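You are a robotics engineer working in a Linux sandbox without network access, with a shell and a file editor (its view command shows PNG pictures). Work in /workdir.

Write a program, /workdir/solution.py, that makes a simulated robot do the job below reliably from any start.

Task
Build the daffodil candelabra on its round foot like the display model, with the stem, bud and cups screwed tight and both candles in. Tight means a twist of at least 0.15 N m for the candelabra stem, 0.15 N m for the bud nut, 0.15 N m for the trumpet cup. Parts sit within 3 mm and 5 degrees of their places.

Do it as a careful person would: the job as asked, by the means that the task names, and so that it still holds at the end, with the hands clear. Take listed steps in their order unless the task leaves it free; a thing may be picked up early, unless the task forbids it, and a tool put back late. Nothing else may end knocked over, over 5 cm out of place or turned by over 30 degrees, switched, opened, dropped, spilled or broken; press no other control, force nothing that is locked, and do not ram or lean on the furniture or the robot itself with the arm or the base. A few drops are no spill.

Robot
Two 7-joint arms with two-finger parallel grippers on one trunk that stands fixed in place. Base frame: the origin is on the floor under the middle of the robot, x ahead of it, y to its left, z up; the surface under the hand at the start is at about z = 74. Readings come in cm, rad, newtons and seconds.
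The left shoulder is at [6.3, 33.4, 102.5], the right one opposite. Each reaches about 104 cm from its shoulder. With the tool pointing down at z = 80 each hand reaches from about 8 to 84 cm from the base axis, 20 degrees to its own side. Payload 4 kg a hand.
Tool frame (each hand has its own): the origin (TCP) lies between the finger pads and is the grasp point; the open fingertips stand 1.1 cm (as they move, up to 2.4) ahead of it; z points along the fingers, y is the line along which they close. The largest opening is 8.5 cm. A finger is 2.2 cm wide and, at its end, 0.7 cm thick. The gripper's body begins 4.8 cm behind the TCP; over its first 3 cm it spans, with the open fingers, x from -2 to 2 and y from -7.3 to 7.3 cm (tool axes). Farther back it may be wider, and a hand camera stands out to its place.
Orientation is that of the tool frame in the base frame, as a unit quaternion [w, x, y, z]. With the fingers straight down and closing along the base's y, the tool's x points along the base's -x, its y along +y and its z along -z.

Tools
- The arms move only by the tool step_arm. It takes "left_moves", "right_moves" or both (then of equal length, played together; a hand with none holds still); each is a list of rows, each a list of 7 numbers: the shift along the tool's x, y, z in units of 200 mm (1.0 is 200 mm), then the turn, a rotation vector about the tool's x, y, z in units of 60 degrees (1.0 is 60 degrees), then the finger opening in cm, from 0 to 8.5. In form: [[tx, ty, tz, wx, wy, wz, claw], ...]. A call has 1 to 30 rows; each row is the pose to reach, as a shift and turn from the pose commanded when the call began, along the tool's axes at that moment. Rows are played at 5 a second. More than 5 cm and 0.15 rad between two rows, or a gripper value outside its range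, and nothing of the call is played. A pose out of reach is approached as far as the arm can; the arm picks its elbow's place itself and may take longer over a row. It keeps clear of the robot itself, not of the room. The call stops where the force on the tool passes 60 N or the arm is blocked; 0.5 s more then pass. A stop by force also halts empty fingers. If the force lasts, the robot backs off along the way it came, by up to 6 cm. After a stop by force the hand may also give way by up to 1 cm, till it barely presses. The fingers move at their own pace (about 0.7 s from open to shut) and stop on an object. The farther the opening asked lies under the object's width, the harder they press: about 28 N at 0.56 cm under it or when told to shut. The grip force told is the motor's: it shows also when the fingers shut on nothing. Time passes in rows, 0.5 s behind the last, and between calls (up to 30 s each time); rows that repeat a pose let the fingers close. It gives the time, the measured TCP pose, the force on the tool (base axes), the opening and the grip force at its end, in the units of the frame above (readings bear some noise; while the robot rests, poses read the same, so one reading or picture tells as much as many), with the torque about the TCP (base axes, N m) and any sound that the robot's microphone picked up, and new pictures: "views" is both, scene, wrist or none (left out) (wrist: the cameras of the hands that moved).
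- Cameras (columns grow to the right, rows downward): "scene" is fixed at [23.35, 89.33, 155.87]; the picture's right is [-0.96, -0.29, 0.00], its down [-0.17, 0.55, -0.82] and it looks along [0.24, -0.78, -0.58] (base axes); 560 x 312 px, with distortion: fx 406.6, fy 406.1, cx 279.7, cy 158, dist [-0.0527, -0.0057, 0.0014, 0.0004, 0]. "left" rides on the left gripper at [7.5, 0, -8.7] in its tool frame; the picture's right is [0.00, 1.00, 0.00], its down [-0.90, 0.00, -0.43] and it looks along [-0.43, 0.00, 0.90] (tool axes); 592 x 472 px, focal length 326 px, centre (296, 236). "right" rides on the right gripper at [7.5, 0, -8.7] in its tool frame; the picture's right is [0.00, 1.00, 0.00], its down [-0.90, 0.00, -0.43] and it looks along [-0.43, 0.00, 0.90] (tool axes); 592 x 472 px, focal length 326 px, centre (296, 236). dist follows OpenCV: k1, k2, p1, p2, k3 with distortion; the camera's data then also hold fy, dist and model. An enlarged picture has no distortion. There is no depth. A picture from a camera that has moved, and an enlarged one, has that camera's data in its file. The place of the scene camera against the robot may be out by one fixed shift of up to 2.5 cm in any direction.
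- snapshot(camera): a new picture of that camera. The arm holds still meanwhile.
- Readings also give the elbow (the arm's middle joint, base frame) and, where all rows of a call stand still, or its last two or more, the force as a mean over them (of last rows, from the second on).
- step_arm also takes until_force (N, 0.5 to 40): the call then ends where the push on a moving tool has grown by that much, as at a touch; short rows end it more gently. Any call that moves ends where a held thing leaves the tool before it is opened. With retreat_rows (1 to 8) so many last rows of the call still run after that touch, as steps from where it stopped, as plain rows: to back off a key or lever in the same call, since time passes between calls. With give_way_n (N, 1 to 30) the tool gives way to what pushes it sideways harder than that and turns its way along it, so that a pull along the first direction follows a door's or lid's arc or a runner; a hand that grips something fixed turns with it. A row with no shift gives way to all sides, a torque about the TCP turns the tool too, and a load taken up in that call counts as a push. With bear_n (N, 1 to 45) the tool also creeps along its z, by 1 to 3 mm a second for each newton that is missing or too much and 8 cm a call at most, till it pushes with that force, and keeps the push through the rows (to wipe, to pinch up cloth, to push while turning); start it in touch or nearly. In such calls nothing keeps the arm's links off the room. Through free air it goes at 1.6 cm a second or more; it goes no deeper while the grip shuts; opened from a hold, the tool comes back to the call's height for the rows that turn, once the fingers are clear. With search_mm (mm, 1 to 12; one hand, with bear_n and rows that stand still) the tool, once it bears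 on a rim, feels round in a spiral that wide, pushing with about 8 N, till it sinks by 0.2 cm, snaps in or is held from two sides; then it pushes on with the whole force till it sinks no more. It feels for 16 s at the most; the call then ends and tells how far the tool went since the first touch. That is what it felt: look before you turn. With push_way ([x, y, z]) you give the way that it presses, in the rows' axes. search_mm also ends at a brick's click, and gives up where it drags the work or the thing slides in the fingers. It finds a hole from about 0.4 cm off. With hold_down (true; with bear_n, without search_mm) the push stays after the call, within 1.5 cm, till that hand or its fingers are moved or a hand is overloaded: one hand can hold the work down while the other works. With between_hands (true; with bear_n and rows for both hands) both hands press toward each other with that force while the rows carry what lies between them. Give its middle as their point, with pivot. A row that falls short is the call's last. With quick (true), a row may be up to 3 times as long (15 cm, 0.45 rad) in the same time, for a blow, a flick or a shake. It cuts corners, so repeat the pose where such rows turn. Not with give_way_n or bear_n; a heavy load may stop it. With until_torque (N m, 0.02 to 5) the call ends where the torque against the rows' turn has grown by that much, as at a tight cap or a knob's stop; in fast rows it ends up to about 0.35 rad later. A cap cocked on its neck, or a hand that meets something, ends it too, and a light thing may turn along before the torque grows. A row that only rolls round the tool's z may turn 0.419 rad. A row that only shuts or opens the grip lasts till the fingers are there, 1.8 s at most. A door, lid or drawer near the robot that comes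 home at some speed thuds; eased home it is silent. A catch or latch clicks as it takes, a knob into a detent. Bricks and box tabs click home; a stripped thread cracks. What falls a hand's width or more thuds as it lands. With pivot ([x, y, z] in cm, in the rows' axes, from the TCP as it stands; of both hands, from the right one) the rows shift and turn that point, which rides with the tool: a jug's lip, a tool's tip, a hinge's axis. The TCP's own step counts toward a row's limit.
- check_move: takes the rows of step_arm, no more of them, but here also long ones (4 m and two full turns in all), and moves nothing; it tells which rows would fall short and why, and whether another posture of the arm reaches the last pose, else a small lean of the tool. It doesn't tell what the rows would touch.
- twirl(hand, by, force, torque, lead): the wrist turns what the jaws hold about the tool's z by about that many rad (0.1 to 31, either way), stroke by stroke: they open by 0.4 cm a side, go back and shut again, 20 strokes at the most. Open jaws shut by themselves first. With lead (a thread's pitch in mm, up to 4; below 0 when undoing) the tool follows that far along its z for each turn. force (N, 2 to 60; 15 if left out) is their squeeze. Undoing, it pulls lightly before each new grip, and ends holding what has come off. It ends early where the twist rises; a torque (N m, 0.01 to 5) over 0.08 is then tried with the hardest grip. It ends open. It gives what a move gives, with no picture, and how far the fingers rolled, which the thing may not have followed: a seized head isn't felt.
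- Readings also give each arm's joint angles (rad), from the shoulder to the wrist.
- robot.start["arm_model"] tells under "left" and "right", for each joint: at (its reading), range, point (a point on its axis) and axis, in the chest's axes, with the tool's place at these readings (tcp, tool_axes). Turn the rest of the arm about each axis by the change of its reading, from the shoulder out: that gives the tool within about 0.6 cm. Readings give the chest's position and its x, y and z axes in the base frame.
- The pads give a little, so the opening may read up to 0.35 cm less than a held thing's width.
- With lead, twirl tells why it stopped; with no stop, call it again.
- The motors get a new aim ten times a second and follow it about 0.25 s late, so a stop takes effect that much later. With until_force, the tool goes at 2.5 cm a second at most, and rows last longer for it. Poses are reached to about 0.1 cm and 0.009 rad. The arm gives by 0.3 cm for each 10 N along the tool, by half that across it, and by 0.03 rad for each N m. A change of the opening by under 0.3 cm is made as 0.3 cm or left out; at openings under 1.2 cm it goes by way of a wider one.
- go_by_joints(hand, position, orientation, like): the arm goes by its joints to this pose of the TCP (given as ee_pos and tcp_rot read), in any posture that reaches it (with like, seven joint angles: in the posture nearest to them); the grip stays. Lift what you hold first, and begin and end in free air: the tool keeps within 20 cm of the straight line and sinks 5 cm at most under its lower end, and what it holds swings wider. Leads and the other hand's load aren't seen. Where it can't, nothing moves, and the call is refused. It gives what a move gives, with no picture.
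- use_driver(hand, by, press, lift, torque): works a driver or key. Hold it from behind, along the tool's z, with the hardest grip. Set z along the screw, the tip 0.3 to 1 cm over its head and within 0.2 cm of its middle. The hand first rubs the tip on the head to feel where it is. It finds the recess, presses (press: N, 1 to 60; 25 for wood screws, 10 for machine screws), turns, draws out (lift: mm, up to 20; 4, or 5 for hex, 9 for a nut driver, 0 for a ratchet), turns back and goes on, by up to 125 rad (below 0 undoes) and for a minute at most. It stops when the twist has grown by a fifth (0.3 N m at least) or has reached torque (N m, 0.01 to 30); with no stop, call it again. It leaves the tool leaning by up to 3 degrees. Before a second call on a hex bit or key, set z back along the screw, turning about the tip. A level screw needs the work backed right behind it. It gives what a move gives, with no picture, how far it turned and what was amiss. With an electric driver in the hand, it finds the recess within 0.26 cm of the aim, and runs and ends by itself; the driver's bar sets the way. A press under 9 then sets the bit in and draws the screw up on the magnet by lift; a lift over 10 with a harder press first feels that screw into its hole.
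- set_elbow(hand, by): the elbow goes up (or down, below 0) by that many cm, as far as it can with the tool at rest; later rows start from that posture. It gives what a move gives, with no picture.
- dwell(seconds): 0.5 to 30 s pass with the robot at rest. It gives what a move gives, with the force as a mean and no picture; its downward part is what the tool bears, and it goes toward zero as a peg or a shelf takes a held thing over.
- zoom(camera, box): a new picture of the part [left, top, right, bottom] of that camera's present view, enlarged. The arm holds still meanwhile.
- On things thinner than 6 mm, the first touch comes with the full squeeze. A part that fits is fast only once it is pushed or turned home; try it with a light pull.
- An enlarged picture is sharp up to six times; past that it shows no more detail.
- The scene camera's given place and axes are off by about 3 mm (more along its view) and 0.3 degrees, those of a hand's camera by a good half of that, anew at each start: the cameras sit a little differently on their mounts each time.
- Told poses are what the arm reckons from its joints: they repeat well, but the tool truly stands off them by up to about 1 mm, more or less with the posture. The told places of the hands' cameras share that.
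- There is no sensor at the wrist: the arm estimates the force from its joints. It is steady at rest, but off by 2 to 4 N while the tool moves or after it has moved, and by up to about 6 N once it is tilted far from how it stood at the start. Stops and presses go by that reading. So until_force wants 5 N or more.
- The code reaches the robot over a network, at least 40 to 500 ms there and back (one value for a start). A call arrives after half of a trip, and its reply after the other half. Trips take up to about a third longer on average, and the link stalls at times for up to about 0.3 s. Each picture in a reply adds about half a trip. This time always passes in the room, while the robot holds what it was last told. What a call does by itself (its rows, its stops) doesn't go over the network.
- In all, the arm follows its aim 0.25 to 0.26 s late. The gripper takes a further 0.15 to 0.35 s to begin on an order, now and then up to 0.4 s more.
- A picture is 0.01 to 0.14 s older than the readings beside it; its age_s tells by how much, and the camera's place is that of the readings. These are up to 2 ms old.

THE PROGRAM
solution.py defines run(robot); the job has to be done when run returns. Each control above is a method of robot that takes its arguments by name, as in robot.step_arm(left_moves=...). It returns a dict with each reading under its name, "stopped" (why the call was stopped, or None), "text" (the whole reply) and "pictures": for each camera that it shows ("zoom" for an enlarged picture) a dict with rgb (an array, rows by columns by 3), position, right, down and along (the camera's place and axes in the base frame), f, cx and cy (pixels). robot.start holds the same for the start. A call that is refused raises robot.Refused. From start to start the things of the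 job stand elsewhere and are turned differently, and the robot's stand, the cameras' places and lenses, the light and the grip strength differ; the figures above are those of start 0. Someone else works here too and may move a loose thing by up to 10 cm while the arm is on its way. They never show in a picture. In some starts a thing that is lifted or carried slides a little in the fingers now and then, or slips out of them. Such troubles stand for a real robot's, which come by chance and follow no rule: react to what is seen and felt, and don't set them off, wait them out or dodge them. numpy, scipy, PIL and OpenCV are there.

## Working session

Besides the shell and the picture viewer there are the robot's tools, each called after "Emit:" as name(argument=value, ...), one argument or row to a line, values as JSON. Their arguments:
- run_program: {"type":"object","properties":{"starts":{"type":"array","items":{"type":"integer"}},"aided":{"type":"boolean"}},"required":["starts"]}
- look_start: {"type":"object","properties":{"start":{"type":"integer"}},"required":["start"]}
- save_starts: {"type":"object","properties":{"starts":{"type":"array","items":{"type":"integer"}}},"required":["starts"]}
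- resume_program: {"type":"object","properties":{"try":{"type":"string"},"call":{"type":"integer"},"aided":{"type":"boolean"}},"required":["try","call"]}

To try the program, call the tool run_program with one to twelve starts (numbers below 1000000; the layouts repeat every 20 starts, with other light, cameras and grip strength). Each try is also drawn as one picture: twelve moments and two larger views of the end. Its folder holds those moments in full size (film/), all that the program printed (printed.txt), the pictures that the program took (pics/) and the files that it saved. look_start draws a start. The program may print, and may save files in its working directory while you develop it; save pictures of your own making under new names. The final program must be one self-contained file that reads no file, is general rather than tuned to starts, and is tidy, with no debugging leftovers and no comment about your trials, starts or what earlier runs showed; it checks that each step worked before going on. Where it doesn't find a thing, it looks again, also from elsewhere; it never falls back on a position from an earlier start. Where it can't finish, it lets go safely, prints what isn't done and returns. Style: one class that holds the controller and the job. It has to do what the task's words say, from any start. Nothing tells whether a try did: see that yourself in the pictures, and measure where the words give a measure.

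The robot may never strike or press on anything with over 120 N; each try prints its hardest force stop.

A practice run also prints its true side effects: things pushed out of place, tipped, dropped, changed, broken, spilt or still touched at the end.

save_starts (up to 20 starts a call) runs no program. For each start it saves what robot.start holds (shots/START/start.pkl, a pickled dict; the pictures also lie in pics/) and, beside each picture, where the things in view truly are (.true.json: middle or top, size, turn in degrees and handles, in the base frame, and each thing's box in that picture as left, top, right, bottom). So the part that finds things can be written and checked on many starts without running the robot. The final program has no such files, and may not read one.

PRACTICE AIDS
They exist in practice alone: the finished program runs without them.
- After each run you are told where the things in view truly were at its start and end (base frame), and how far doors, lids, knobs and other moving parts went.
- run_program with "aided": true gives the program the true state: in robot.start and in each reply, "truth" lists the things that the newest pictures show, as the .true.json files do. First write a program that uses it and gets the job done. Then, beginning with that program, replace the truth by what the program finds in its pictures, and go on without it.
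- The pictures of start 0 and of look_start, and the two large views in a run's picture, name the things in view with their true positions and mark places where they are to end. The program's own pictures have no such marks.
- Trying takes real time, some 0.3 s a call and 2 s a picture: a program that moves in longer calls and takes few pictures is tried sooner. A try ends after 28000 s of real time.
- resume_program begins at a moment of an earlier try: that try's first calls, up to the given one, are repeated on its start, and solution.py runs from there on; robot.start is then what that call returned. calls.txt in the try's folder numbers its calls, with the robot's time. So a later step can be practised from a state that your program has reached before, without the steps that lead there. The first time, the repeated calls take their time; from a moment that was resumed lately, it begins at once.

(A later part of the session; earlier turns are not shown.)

```bash
cd /workdir && cat src/60_job.py
```

```text
    def take_stock(self):
        """Find the furniture of the job and all its parts, large things first."""
        names = ["riser", "board 1", "board 2", "candle block", "foot", "arm", "stem", "collar",
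                 "petals 1", "petals 2", "candle 1", "candle 2", "cup 1", "cup 2", "bud"]
        views = []
        for stations in (SURVEY, SECOND_SURVEY):
            if any(name not in self.poses for name in names):
                views += self.survey(stations)
            for name in names:
                frame = None if name in self.poses else self.spot(views, name, *WORK_AREA)
                if frame is not None:
                    self.poses.update(dict.fromkeys((name, "model") if name == "riser" else (name,), frame))
        for name in ("foot", *STEPS):
            if name not in self.poses:
                self.poses[name] = pose((45, 0, TABLE))
                self.mislaid.add(name)
        for slab, kind, yaw in product(("board 1", "board 2"), BOARDS, (0, np.pi)):
            if slab in self.poses and kind not in self.poses:
                frame = self.poses[slab] @ upright((0, 0, 0), yaw)
                parts = np.array([self.poses[name][:2, 3] for name in BOARDS[kind]])
                posts = place(frame, [(*post, 0) for post in BOARDS[kind].values()])[:, :2]
                if all(np.linalg.norm(parts - post, axis=1).min() < 2.5 for post in posts):
                    self.poses[kind] = frame
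                    del self.poses[slab]
        self.table_area = cv2.convexHull(self.obstacles(["model"])[:-1, :2].astype(np.float32))
        for hand in HANDS:
            self.park(hand)

    def stud_point(self, views, name):
        """A part's seat, from the edges of its base near there."""
        step = STEPS[name]
        cover = [(shape_named(other).mesh, self.poses[other]) for other in {*self.built, name} - {step.base}
                 if not self.holder_of(other)]
        frame, _ = fit(views, shape_named(step.base).mesh, self.poses[step.base], [0.15] * 3 + [0.004] * 3,
                       step.at + step.tip / 2 * UP, cover, near=3.5)
        return place(frame, step.at)

    def measure_load(self, hand, *also):
        """See how the part really sits in the fingers. Gives the view, which takes in the given points too."""
        load = self.load[hand]
        shape = shape_named(load.name)
        view = self.picture(hand, np.vstack([place(self.poses[load.name], shape.cloud[::5]),
                                             *[ball(point, 1.6) for point in also]]))
        bare, tool = copy(view), self.tool(hand)
        bare.cover = view.cover[:-1]
        spins = (-0.45, -0.3, -0.15, 0.15, 0.3, 0.45) if shape.period > 1 else ()
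        slides = ([(0, 0, 0, 0)], product((-0.5, 0, 0.5), (0, 0.7), (-0.3, -0.15, 0, 0.15, 0.3), (0,)),
                  product((0,), (0,), (-0.15, 0, 0.15), spins),
                  product((-0.4, 0.4), (0, 0.7), (-0.6, -0.45, 0.45, 0.6), (0,)))
        pinch, fits = place(load.frame, load.point), []
        for trials in slides:
            guesses = [tool @ pose(pinch + (x, 0, z), turn([0, angle, spin])) @ shifted(load.frame, -pinch)
                       for x, z, angle, spin in trials]
            fits += [fit([bare], shape.mesh, guess, [0.25, 0.04, 0.25, 0.02, 0.1, 0.05], load.point, reach=0.4,
                         axes=tool[:3, :3]) for guess in guesses]
            frame, support = max(fits, key=lambda result: result[1])
            if support > GOOD_FIT + 0.08:
                break
        if support > GOOD_FIT - 0.1:
            load.frame = inverse(tool) @ frame
            self.poses[load.name] = frame
        return view

    # ------------------------------------------------------------ planning

    def seat(self, name):
        """Where a part is to end. Leaves and petals line up with the arm, as on the model.

        The arm gets a lead: the later twists turn it on with the stem, and more so after weak fingers."""
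        step, lead = STEPS[name], np.radians(np.interp(self.squeeze, (22, 30), (8, 3.5)))
        yaw = bearing(self.poses["collar" if name == "arm" else step.base][:3, 0])
        return upright(place(self.poses[step.base], step.at),
                       {"collar": self.direction, "arm": yaw + lead}.get(name, yaw))

    def seats(self, name):
        """A part's seat, turned in all the ways that are as good."""
        period = np.pi / 9 if GRIPS[kind_of(name)][0].yaws is None else shape_named(name).period
        return [self.seat(name) @ upright((0, 0, 0), yaw) for yaw in np.arange(0, 2 * np.pi - 0.01, period)]

    def free_spots(self, name):
        """A few clear spots on the table, near a part, easy to reach and out of the candelabra's way."""
        points, middle = self.obstacles([name])[::2, :2], self.middle(name)
        size = np.linalg.norm(shape_named(name).cloud[:, :2], axis=1).max()
        rated = []
        for spot in grid_of((30, -44, TABLE), (62, 44, TABLE), 2.0):
            room = np.linalg.norm(points - spot[:2], axis=1).min() - size
            if name != "foot":
                room = min(room, np.linalg.norm(spot - self.poses["foot"][:3, 3]) - ARM_SPAN - 2 * size)
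            if room > 1.5 and cv2.pointPolygonTest(self.table_area, tuple(map(float, spot[:2])), True) > size + 1:
                rated.append((np.linalg.norm(spot - middle) / 8 + abs(spot[0] - 46) / 10 - min(room, 7), spot))
        spots = []
        for _, spot in sorted(rated, key=lambda item: item[0]):
            if all(np.linalg.norm(spot - other) > 7 for other in spots):
                spots.append(spot)
        return spots[:5]

    def resting_places(self, name, tilt):
        """Poses on the table for a part at a tilt; if it lies, then with its top toward the robot."""
        frame, cloud = self.poses[name], shape_named(name).cloud
        axes = turn(unit(swing(frame[:3, 2], UP)) * (tilt_of(frame) - tilt)) @ frame[:3, :3]
        yaws = np.radians([140, 180, 220]) - bearing(axes[:, 2]) if tilt else np.radians(np.arange(0, 360, 30))
        return [pose(spot - np.min(cloud @ axes[2]) * UP, turn(yaw * UP) @ axes)
                for spot, yaw in product(self.free_spots(name), yaws)]

    def grips(self, name):
        """Ways to grip a part from above: cost, the tool's pose in the part's frame, and the grip."""
        frame, options = self.poses[name], []
        leans = np.radians([0, 12, 24, 35, 45, 55, 65, 78, 90, 105, 120, 135, 150, 165])
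        for grip in GRIPS[kind_of(name)][:None if tilt_of(frame) > 0.6 else 1]:
            yaws = np.radians(grip.yaws) if grip.yaws else bearing(frame[2, :2]) + np.arange(32) * np.pi / 16
            for yaw, skew, lean in product(yaws, np.radians(grip.skews), np.r_[leans, -leans[1:]]):
                axes = turn([0, grip.slope, 0]) @ turn((yaw + skew) * UP) @ FINGERS_DOWN @ turn([0, lean, 0])
                rise = frame[2, :3] @ axes
                if rise[2] > -0.45 or abs(rise[1]) > 0.45:
                    continue
                cost = grip.cost + 5 * skew ** 2 + 3 * abs(lean) + 3 * (1 + rise[2]) + 3 * abs(rise[1])
                for extra, bite, aside in ((0, grip.bite, 0), (0.4, 0.6, 0.3), (0.8, 0.45, 0.45), (CHANCY, 0.1, 0.45)):
                    offset = (aside * np.sign(rise[0]) * (abs(rise[0]) > 0.1), 0, bite - fingertip(grip.width))
                    options.append((cost + extra, pose(grip.point + axes @ offset, axes), grip))
        return sorted(options, key=lambda option: option[0])

    def plan_pick(self, name, seats):
        """How a hand can take a part so that it can bring it to one of the seats; None if neither can."""
        frame, points = self.poses[name], self.obstacles([name])
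        own, best = place(frame, shape_named(name).cloud), (np.inf, None)
        for cost, in_part, grip in self.grips(name):
            if cost >= best[0]:
                break
            tool = frame @ in_part
            if cost + min(self.effort(hand, tool) for hand in HANDS) >= best[0]:
                continue
            for play in (1.8, 1.0):
                boxes = hand_boxes(grip.width + play)
                gap = min(clearance(tool @ pose((0, 0, -back)), boxes, points) + 0.1 * back for back in (0, 2, 4.5))
                if gap > 0.5:
                    break
            gap = min(gap, *[clearance(shifted(tool, lift * UP), hand_boxes(grip.width), points) for lift in (0, 3.5)])
            if gap < -0.15 or clearance(tool, boxes[BEHIND_FINGERS], own) < 0.3:
                continue
            cost += 2 * max(0, 0.8 - gap) + (CHANCY - 20 * gap) * (gap < 0.12)
            for hand in HANDS:
                total = cost + self.effort(hand, tool)
                if total < best[0] and self.reaches(hand, tool, tool @ pose((0, 0, -4.5)), shifted(tool, 3.5 * UP)):
                    total += self.plan_put(hand, inverse(in_part), grip.width, seats, points, best[0] - total)[0]
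                    if total < best[0]:
                        best = (total, SimpleNamespace(hand=hand, tool=tool, grip=grip, opening=grip.width + play,
                                                       seats=seats, for_seat=False, sure=total < CHANCY))
        return best[1]

    def plan_put(self, hand, in_hand, width, seats, points, limit=np.inf):
        """The cost and the seat, of those given, that best suits a part which sits so in a hand."""
        boxes, best = hand_boxes(width + 1.2), (limit, None)
        tools = [seat @ inverse(in_hand) for seat in seats]
        costs = [max(self.effort(hand, tool), self.effort(hand, shifted(tool, 5.5 * UP))) for tool in tools]
        for k in np.argsort(costs):
            if costs[k] >= best[0]:
                break
            gap = min(clearance(tools[k] @ pose((0, 0, -back)), boxes, points) for back in (0, 4.5))
            cost = costs[k] + 0.7 * max(0, 2.0 - gap)
            if gap > 0.15 and cost < best[0] and self.reaches(hand, tools[k], shifted(tools[k], 5.5 * UP)):
                best = (cost, seats[k])
        return best if best[1] is not None else (np.inf, None)

    def imagine(self, poses):
        """A copy to plan with, in which things have other poses."""
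        trial = copy(self)
        trial.poses, trial.built = {**self.poses, **poses}, list(self.built)
        return trial

    def ways_to_fetch(self, name, turn_round):
        """Plans to take a part: for its seat, to stand it on the table, to lay it better; None where one fails.

        The bud and the cups go onto their short threads only from an upright stand."""
        if STEPS[name].base in self.built and (tilt_of(self.poses[name]) < UPRIGHT or name not in STOOD_UP):
            plan = self.plan_pick(name, self.seats(name))
            if plan:
                plan.for_seat = True
            yield plan
        if kind_of(name) in ("bud", "cup", "collar", "petals"):
            yield self.plan_pick(name, self.resting_places(name, 0))
        if turn_round:
            lying = [rest for rest, _ in shape_named(name).rests if 60 < rest < 100]
            places = (frame for rest in lying for frame in self.resting_places(name, np.radians(rest))
                      if self.imagine({name: frame}).can_fetch(name, turn_round=False))
            yield self.plan_pick(name, list(islice(places, 4)))

    def can_fetch(self, name, turn_round=True):
        return any(plan and plan.sure for plan in self.ways_to_fetch(name, turn_round))

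    def plan_fetch(self, name):
        """The first way to take a part that is sure to work, else the first that may, else None."""
        chancy = None
        for plan in filter(None, self.ways_to_fetch(name, turn_round=True)):
            if plan.sure:
                return plan
            chancy = chancy or plan
        return chancy

    def holds(self, hand):
        """Ways for a hand to press both fingertips on the foot's slope, cheapest first."""
        points, options = self.obstacles(["foot"]), []
        angles, leans = np.radians(np.arange(-10, 161, 10)) * SIDE[hand], np.radians([38, 44, 50, 56, 62])
        for (out, opening, cost), angle, lean in product(HOLDS, angles, leans):
            outward, boxes = level(angle), hand_boxes(opening)
            axes = tool_pose((0, 0, 0), angle, lean * level(angle + np.pi / 2))[:3, :3]
            touch = self.poses["foot"][:3, 3] + out * outward + 1.0 * UP
            tool = pose(touch - axes @ (-1.1, 0, fingertip(opening)), axes)
            ready = shifted(tool, (7.5 - out) * outward + 4 * UP)
            cost += max(self.effort(hand, tool), self.effort(hand, ready)) + max(0, abs(angle) - 1.9)
            gap = clearance(tool, boxes[BEHIND_FINGERS], points) if cost < np.inf else 0
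            for way in np.linspace(shifted(tool, 0.8 * UP), ready, 3):
                if gap > 0.5:
                    gap = min(gap, clearance(way, boxes, points))
            if gap > 0.5:
                options.append(SimpleNamespace(cost=cost + 1.5 * max(0, 2 - gap), hand=hand, tool=tool, ready=ready,
                                               opening=opening))
        return sorted(options, key=lambda hold: hold.cost)

    def plan_screwing(self, name):
        """The cost and the plan for one hand to turn a part while the other holds the foot down."""
        grip, best = GRIPS[kind_of(name)][0], (np.inf, None)
        point = place(self.poses[name], grip.point) + (fingertip(grip.width) - grip.bite) * UP
        boxes, points = hand_boxes(grip.width + 1.6), self.obstacles([name])
        rolls = np.radians(np.arange(-140, 141, 10))
        for hand in HANDS:
            facing = bearing(point - self.chains[hand].points[1]) + np.pi
            tools = [tool_pose(point, facing - roll) for roll in rolls]
            free = [clearance(tool, boxes, points) > 0.3 for tool in tools]
            if not self.reaches(hand, tool_pose(point + 4.5 * UP, facing)):
                continue
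            for hold in self.holds(OTHER[hand]):
                if hold.cost + 0.8 >= best[0]:
                    break
                if not self.reaches(hold.hand, hold.tool, hold.ready):
                    continue
                holder = place(hold.tool, hand_points(hold.opening))
                holder = holder[holder[:, 2] > point[2] - 5]
                holder, run = np.vstack([holder, holder + UP]), 0
                for last, tool in enumerate(tools):
                    run = run + 1 if free[last] and clearance(tool, boxes, holder) > 1.4 else 0
                    if run > 4:
                        first = last + 1 - min(run, 16)
                        sweep = rolls[last] - rolls[first]
                        total = hold.cost + 2 / sweep + max(self.effort(hand, tools[k]) for k in (first, last))
                        if total < best[0]:
                            best = (total, SimpleNamespace(hand=hand, start=tools[first], sweep=sweep, hold=hold))
        return best

    def rehearse(self, foot, direction):
        """The job step by step in the mind: gives each part with how things stand just before it goes on."""
< truncated lines 252-306 >
...) * (0, -1, 0)))
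        self.tight.discard(name)
        self.squeeze = self.state[hand + "_grasp_force"]
        self.line(hand, shifted(self.tool(hand), 3.5 * UP), 0.8)

    def choose_seat(self, hand, seats):
        load = self.load[hand]
        seat = self.plan_put(hand, load.frame, load.width, seats, self.obstacles())[1]
        if seat is None:
            load.plan.for_seat = False
            load.plan.seats = self.resting_places(load.name, 0) + self.resting_places(load.name, np.pi / 2)
            raise RuntimeError("the hand can't bring it to its place")
        return seat

    def release(self, hand, frame):
        load, self.load[hand] = self.load[hand], None
        self.poses[load.name] = frame
        self.set_claw(hand, load.width + 1.2)
        self.back_off(hand)

    def set_down(self, hand):
        """Put the load on the table in one of the poses planned for it."""
        load = self.load[hand]
        seat = self.choose_seat(hand, load.plan.seats)
        self.travel(hand, shifted(seat, 2.0 * UP) @ inverse(load.frame))
        self.measure_load(hand)
        self.settle(hand, shifted(seat, 0.9 * UP) @ inverse(load.frame))
        self.feel_way(hand, shifted(seat, -0.2 * UP) @ inverse(load.frame), 0.12, 6)
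        self.release(hand, seat)

    def insert(self, hand):
        """Bring the load over its stud or cup, feel it in and let go."""
        load = self.load[hand]
        name, step = load.name, STEPS[load.name]
        views = self.find("foot", lambda: (hand, self.seat(name)[:3, 3] + step.tip / 2 * UP, 7, yaw_and_lean(
            self.choose_seat(hand, self.seats(name)) @ inverse(load.frame))[0]))
        seat = self.choose_seat(hand, self.seats(name))

        def over_seat(height):
            return shifted(seat, height * UP) @ inverse(load.frame)

        def entered():
            return self.poses[name][2, 3] - seat[2, 3] < max(step.tip - 0.3, step.drop + 0.3)

        self.travel(hand, over_seat(step.tip + 3.2))
        views.append(self.measure_load(hand, seat[:3, 3] + step.tip * UP))
        if self.best_fit(views[-1:], "foot", [self.poses["foot"]], 0.2)[1] < GOOD_FIT - 0.2:
            self.shunned.append(self.tool(hand))
            raise RuntimeError("the candelabra is no longer where it was")
        seat = pose(self.stud_point(views, name), seat[:3, :3])
        self.line(hand, over_seat(step.tip + 0.4), 0.8)
        self.measure_load(hand)
        self.settle(hand, over_seat(step.tip + 0.35))
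        self.feel_way(hand, over_seat(step.drop - 0.12), 0.12, 6)
        if not entered():
            self.step(hand, [[0] * 7] * 3, bear_n=8, search_mm=4, push_way=(-self.tool(hand)[2, :3]).tolist())
        if not entered():
            raise RuntimeError("it didn't go on")
        self.turned[name] = 0.0
        self.release(hand, shifted(seat, step.drop * UP))

    def near_seat(self, name):
        step = STEPS[name]
        off = self.poses[name][:3, 3] - place(self.poses[step.base], step.at)
        return (step.base in self.built and name not in self.mislaid and not self.holder_of(name)
                and np.linalg.norm(off[:2]) < 0.6 and abs(off[2]) < step.tip + 0.5 and tilt_of(self.poses[name]) < 0.14)

    def bring(self, name):
        """Get a part that was just measured onto its seat, or at least into a pose from which that can be done."""
        if not self.holder_of(name):
            plan = self.plan_fetch(name)
            if plan is None:
                raise RuntimeError("there is no way to grip it")
            self.pick(name, plan)
        hand = self.holder_of(name)
        if self.load[hand].plan.for_seat:
            self.insert(hand)
        else:
            self.set_down(hand)

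    def locate(self, name):
        if not self.holder_of(name):
            self.find(name, lambda: self.stance_to_fetch(name))

    def height_on_seat(self, name):
        """How high over its seat a part is seen to sit; None unless it sits straight and in line."""
        if not self.near_seat(name):
            return None
        shape, step = shape_named(name), STEPS[name]
        views = self.find("foot", lambda: (self.active, place(self.seat(name), shape.middle), 7, None))
        yaws = np.arange(-shape.period / 2, shape.period / 2, 0.15)
        frame, support = self.best_fit(views, name, [self.poses[name] @ upright((0, 0, 0), yaw) for yaw in (0, *yaws)])
        self.poses[name], off = frame, frame[:3, 3] - self.stud_point(views, name)
        skew = bearing(frame[:3, 0]) - bearing(self.seat(name)[:3, 0])
        askew = step.play and abs(wrap(skew, shape.period)) > step.play
        if support < GOOD_FIT - 0.05 or np.linalg.norm(off[:2]) > 0.25 or tilt_of(frame) > 0.07 or askew:
            self.shunned.append(self.tool(self.active))
            return None
        self.poses[name] = upright(self.seat(name)[:3, 3] + (off[2] > 0.2) * off[2] * UP, bearing(frame[:3, 0]))
        return off[2]

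    # ------------------------------------------------------------ screwing

    def hold_foot(self, hold):
        self.travel(hold.hand, hold.ready, hold.opening)
        self.line(hold.hand, shifted(hold.tool, 0.7 * UP), 1.5)
        self.step(hold.hand, [[0] * 6 + [hold.opening]] * 8, bear_n=25, hold_down=True,
                  push_way=(-self.tool(hold.hand)[2, :3]).tolist())
        self.check_hold(hold)

    def check_hold(self, hold):
        if distance(self.tool(hold.hand), hold.tool) > 0.8 or self.state[hold.hand + "_force"][2] < 12:
            self.shunned.append(hold.tool)
            raise RuntimeError("the other hand has no hold on the foot")

    def take_up_stance(self, name):
        """Centre one hand's open fingers on a threaded part and hold the foot down with the other. Gives the plan."""
        plan = self.plan_screwing(name)[1]
        if plan is None:
            raise RuntimeError("there is no room to turn it and hold the foot")
        self.use(plan.hand)
        self.travel(plan.hand, shifted(plan.start, 4.5 * UP), GRIPS[kind_of(name)][0].width + 1.6)
        self.feel_way(plan.hand, plan.start, 1.0, 10)
        if distance(self.tool(plan.hand), plan.start) > 0.6:
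            raise RuntimeError("the fingers didn't get round it")
        self.hold_foot(plan.hold)
        plan.start = self.centre_on(name, plan)
        self.settle(plan.hand, plan.start)
        return plan

    def leave_stance(self, plan):
        holder = plan.hold.hand
        self.step(holder, rows_to(self.tool(holder), [shifted(self.tool(holder), 1.4 * UP)], plan.hold.opening))
        self.line(holder, plan.hold.ready, 1.5)
        self.park(holder)
        self.back_off(plan.hand)

    def centre_on(self, name, plan):
        """Look at the part between the open fingers from both ends of the stroke. Gives the pose to turn it from."""
        hand, grip, views = plan.hand, GRIPS[kind_of(name)][0], []
        for angle in (plan.sweep, -plan.sweep):
            self.roll(hand, angle)
            views.append(self.picture(hand, ball(place(self.poses[name], grip.point), 3.2)))
        frame, support = fit(views, shape_named(name).mesh, self.poses[name], [0.2, 0.2, 0.15, 0.01, 0.01, 0.1],
                             grip.point, reach=0.4)
        shift = place(frame, grip.point) - place(self.poses[name], grip.point)
        return shifted(plan.start, shift * (support > GOOD_FIT - 0.1))

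    def stroke(self, hand, width, angle, lead=0.0, push=0.0):
        """Grip, turn, let go and turn back. Gives the angle turned and the twist that was held at its end.

        With a push, the turn is slow and goes only that much further once it meets resistance."""
        start = self.tool(hand)
        self.set_claw(hand, 0)
        if abs(self.opening(hand) - width) > 0.45:
            raise RuntimeError("it is not between the fingers")
        if not push:
            self.roll(hand, angle, sink=lead * angle)
        elif self.roll(hand, angle, 0.06, lead * angle, until_torque=0.2):
            self.roll(hand, push, 0.06)
        angle, twist = bearing((inverse(start) @ self.tool(hand))[:3, 0]), self.state[hand + "_torque"][2]
        self.set_claw(hand, width + 0.9)
        twist -= self.state[hand + "_torque"][2]
        self.roll(hand, -angle)
        return angle, twist

    def screw(self, name):
        """Run a part down its thread and tighten it. True if it was felt to be tight.

        It is tight after two firm twists, or where weak fingers keep slipping on it at a twist that will do.
        The stem need only be snug, since the bud's twist goes through the stem's thread too."""
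        plan, step, width = self.take_up_stance(name), STEPS[name], GRIPS[kind_of(name)][0].width
        hand, thread = plan.hand, 2 * np.pi * step.turns
        lead, first = step.drop / thread, self.turned.get(name, thread)
        turned, twists, tight = first, [], False
        while not tight and turned < max(thread, first) + 5 * np.pi and len(twists) < 24:
            self.check_hold(plan.hold)
            if turned < thread - 1.6:
                turned += self.stroke(hand, width, min(plan.sweep, thread - 1.0 - turned), lead)[0]
            else:
                angle, twist = self.stroke(hand, width, min(plan.sweep, 1.7), lead * (turned < thread),
                                           min(0.07 + 0.015 * len(twists), 0.17))
                turned += angle
                twists.append(twist)
                snug = turned > max(thread, first) + 2 and max(twists[-3:]) >= TIGHT
                slipping = len(twists) >= 8 and np.median(twists[-5:]) > TIGHT + 0.01
                tight = sum(sorted(twists)[-2:]) >= 2 * FIRM or slipping or snug and name == "stem"
            self.turned[name] = turned
            centred = shifted(plan.start, -lead * (min(turned, thread) - min(first, thread)) * UP)
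            if not tight and distance(self.tool(hand), centred) > 0.12:
                self.line(hand, centred)
        self.poses[name] = pose(self.seat(name)[:3, 3], self.poses[name][:3, :3])
        self.leave_stance(plan)
        return tight

    # ------------------------------------------------------------ the job

    def stand_up(self, name):
        """Stand a lying part up while the candelabra isn't yet in the way. True once it is seen to stand."""
        self.locate(name)
        if tilt_of(self.poses[name]) < UPRIGHT and not self.holder_of(name):
            return True
        self.bring(name)
        return False

    def make_room(self, name):
        """Choose the way the arm will point, or move the foot if it stands too cramped. True once it is chosen."""
        if not self.holder_of(name):
            self.find(name, lambda: self.close_look(name, HANDS[int(self.middle(name)[1] < 0)]))
            self.direction = self.plan_direction(self.poses[name])
            if self.direction is not None:
                return True
            spots = islice((spot for spot in self.free_spots(name) if self.plan_direction(pose(spot)) is not None), 1)
            plan = self.plan_pick(name, [upright(spot, yaw) for spot, yaw in product(spots, np.arange(12) * np.pi / 6)])
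            if plan is None:
                raise LookupError("there is no room to build")
            self.pick(name, plan)
        self.set_down(self.holder_of(name))
        return False

    def install(self, name):
        """Do what a part needs next. True once it is seen on its seat, and felt tight if it is screwed."""
        screwed, height = STEPS[name].turns > 0, self.height_on_seat(name)
        if height is not None and height < 0.2 and (name in self.tight or not screwed):
            self.built.append(name)
            return True
        if height is not None and screwed:
            if self.screw(name):
                self.tight.add(name)
        else:
            self.locate(name)
            if not (screwed and self.near_seat(name)):
                self.bring(name)
        return False

    def put_on(self, *names):
        """Install parts in turn; those that are on already are checked and tightened anew."""
        for name in names:
            self.built = [part for part in self.built if part != name]
            self.tight.discard(name)
            self.persist(self.install, name)

    def skew(self):
        """How far the arm is turned against the leaves, in the way that undoes the stem."""
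        return wrap(bearing(self.poses["arm"][:3, 0]) - bearing(self.poses["collar"][:3, 0]), np.pi)

    def persist(self, work, name):
        """Work at a thing till that is done. After a mishap, draw back and go on from what is then seen."""
        trouble = "it doesn't sit right"
        self.dead_ends = {hand: [] for hand in HANDS}
        for _ in range(ATTEMPTS):
            try:
                if work(name):
                    return
            except RuntimeError as mishap:
                trouble = str(mishap)
                print(f"{name}: {trouble}")
                self.draw_back()
        raise LookupError(f"{name}: {trouble}")

    def draw_back(self):
        """Get both hands out of touch; a load stays held."""
        for hand in HANDS:
            with suppress(RuntimeError):
                if self.load[hand]:
                    self.line(hand, shifted(self.tool(hand), 3.5 * UP), 0.8)
                elif self.tool(hand)[2, 3] < TABLE + 29:
                    self.set_claw(hand, max(self.claw[hand], self.opening(hand) + 1.2))
                    self.back_off(hand)

    def let_go(self):
        """Set down what is still held and take the hands away."""
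        for hand in HANDS:
            if self.load[hand]:
                load = self.load[hand]
                load.plan.seats = self.resting_places(load.name, 0) + self.resting_places(load.name, np.pi / 2)
                with suppress(RuntimeError):
                    self.set_down(hand)
            with suppress(RuntimeError):
                if self.load[hand]:
                    self.feel_way(hand, shifted(self.tool(hand), (TABLE - self.tool(hand)[2, 3]) * UP), 0.5, 8)
                    self.release(hand, self.poses[self.load[hand].name])
                self.park(hand)

    def build(self):
        try:
            self.take_stock()
            for name in STOOD_UP:
                self.persist(self.stand_up, name)
            self.persist(self.make_room, "foot")
            self.put_on("collar", "stem", "arm", "bud")
            clamped = self.skew()
            self.put_on("petals 1", "cup 1", "petals 2", "cup 2")
            if self.skew() > clamped + SLACK:
                self.put_on("bud")
            self.put_on("candle 1", "candle 2", "candle 1")
        except (RuntimeError, LookupError) as trouble:
            print(f"Stopped: {trouble}")
        self.let_go()
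        missing = [name for name in STEPS if name not in self.built]
        print("Not done: " + ", ".join(missing) if missing else "The candelabra is built.")


def run(robot):
    CandelabraBuilder(robot).build()
```

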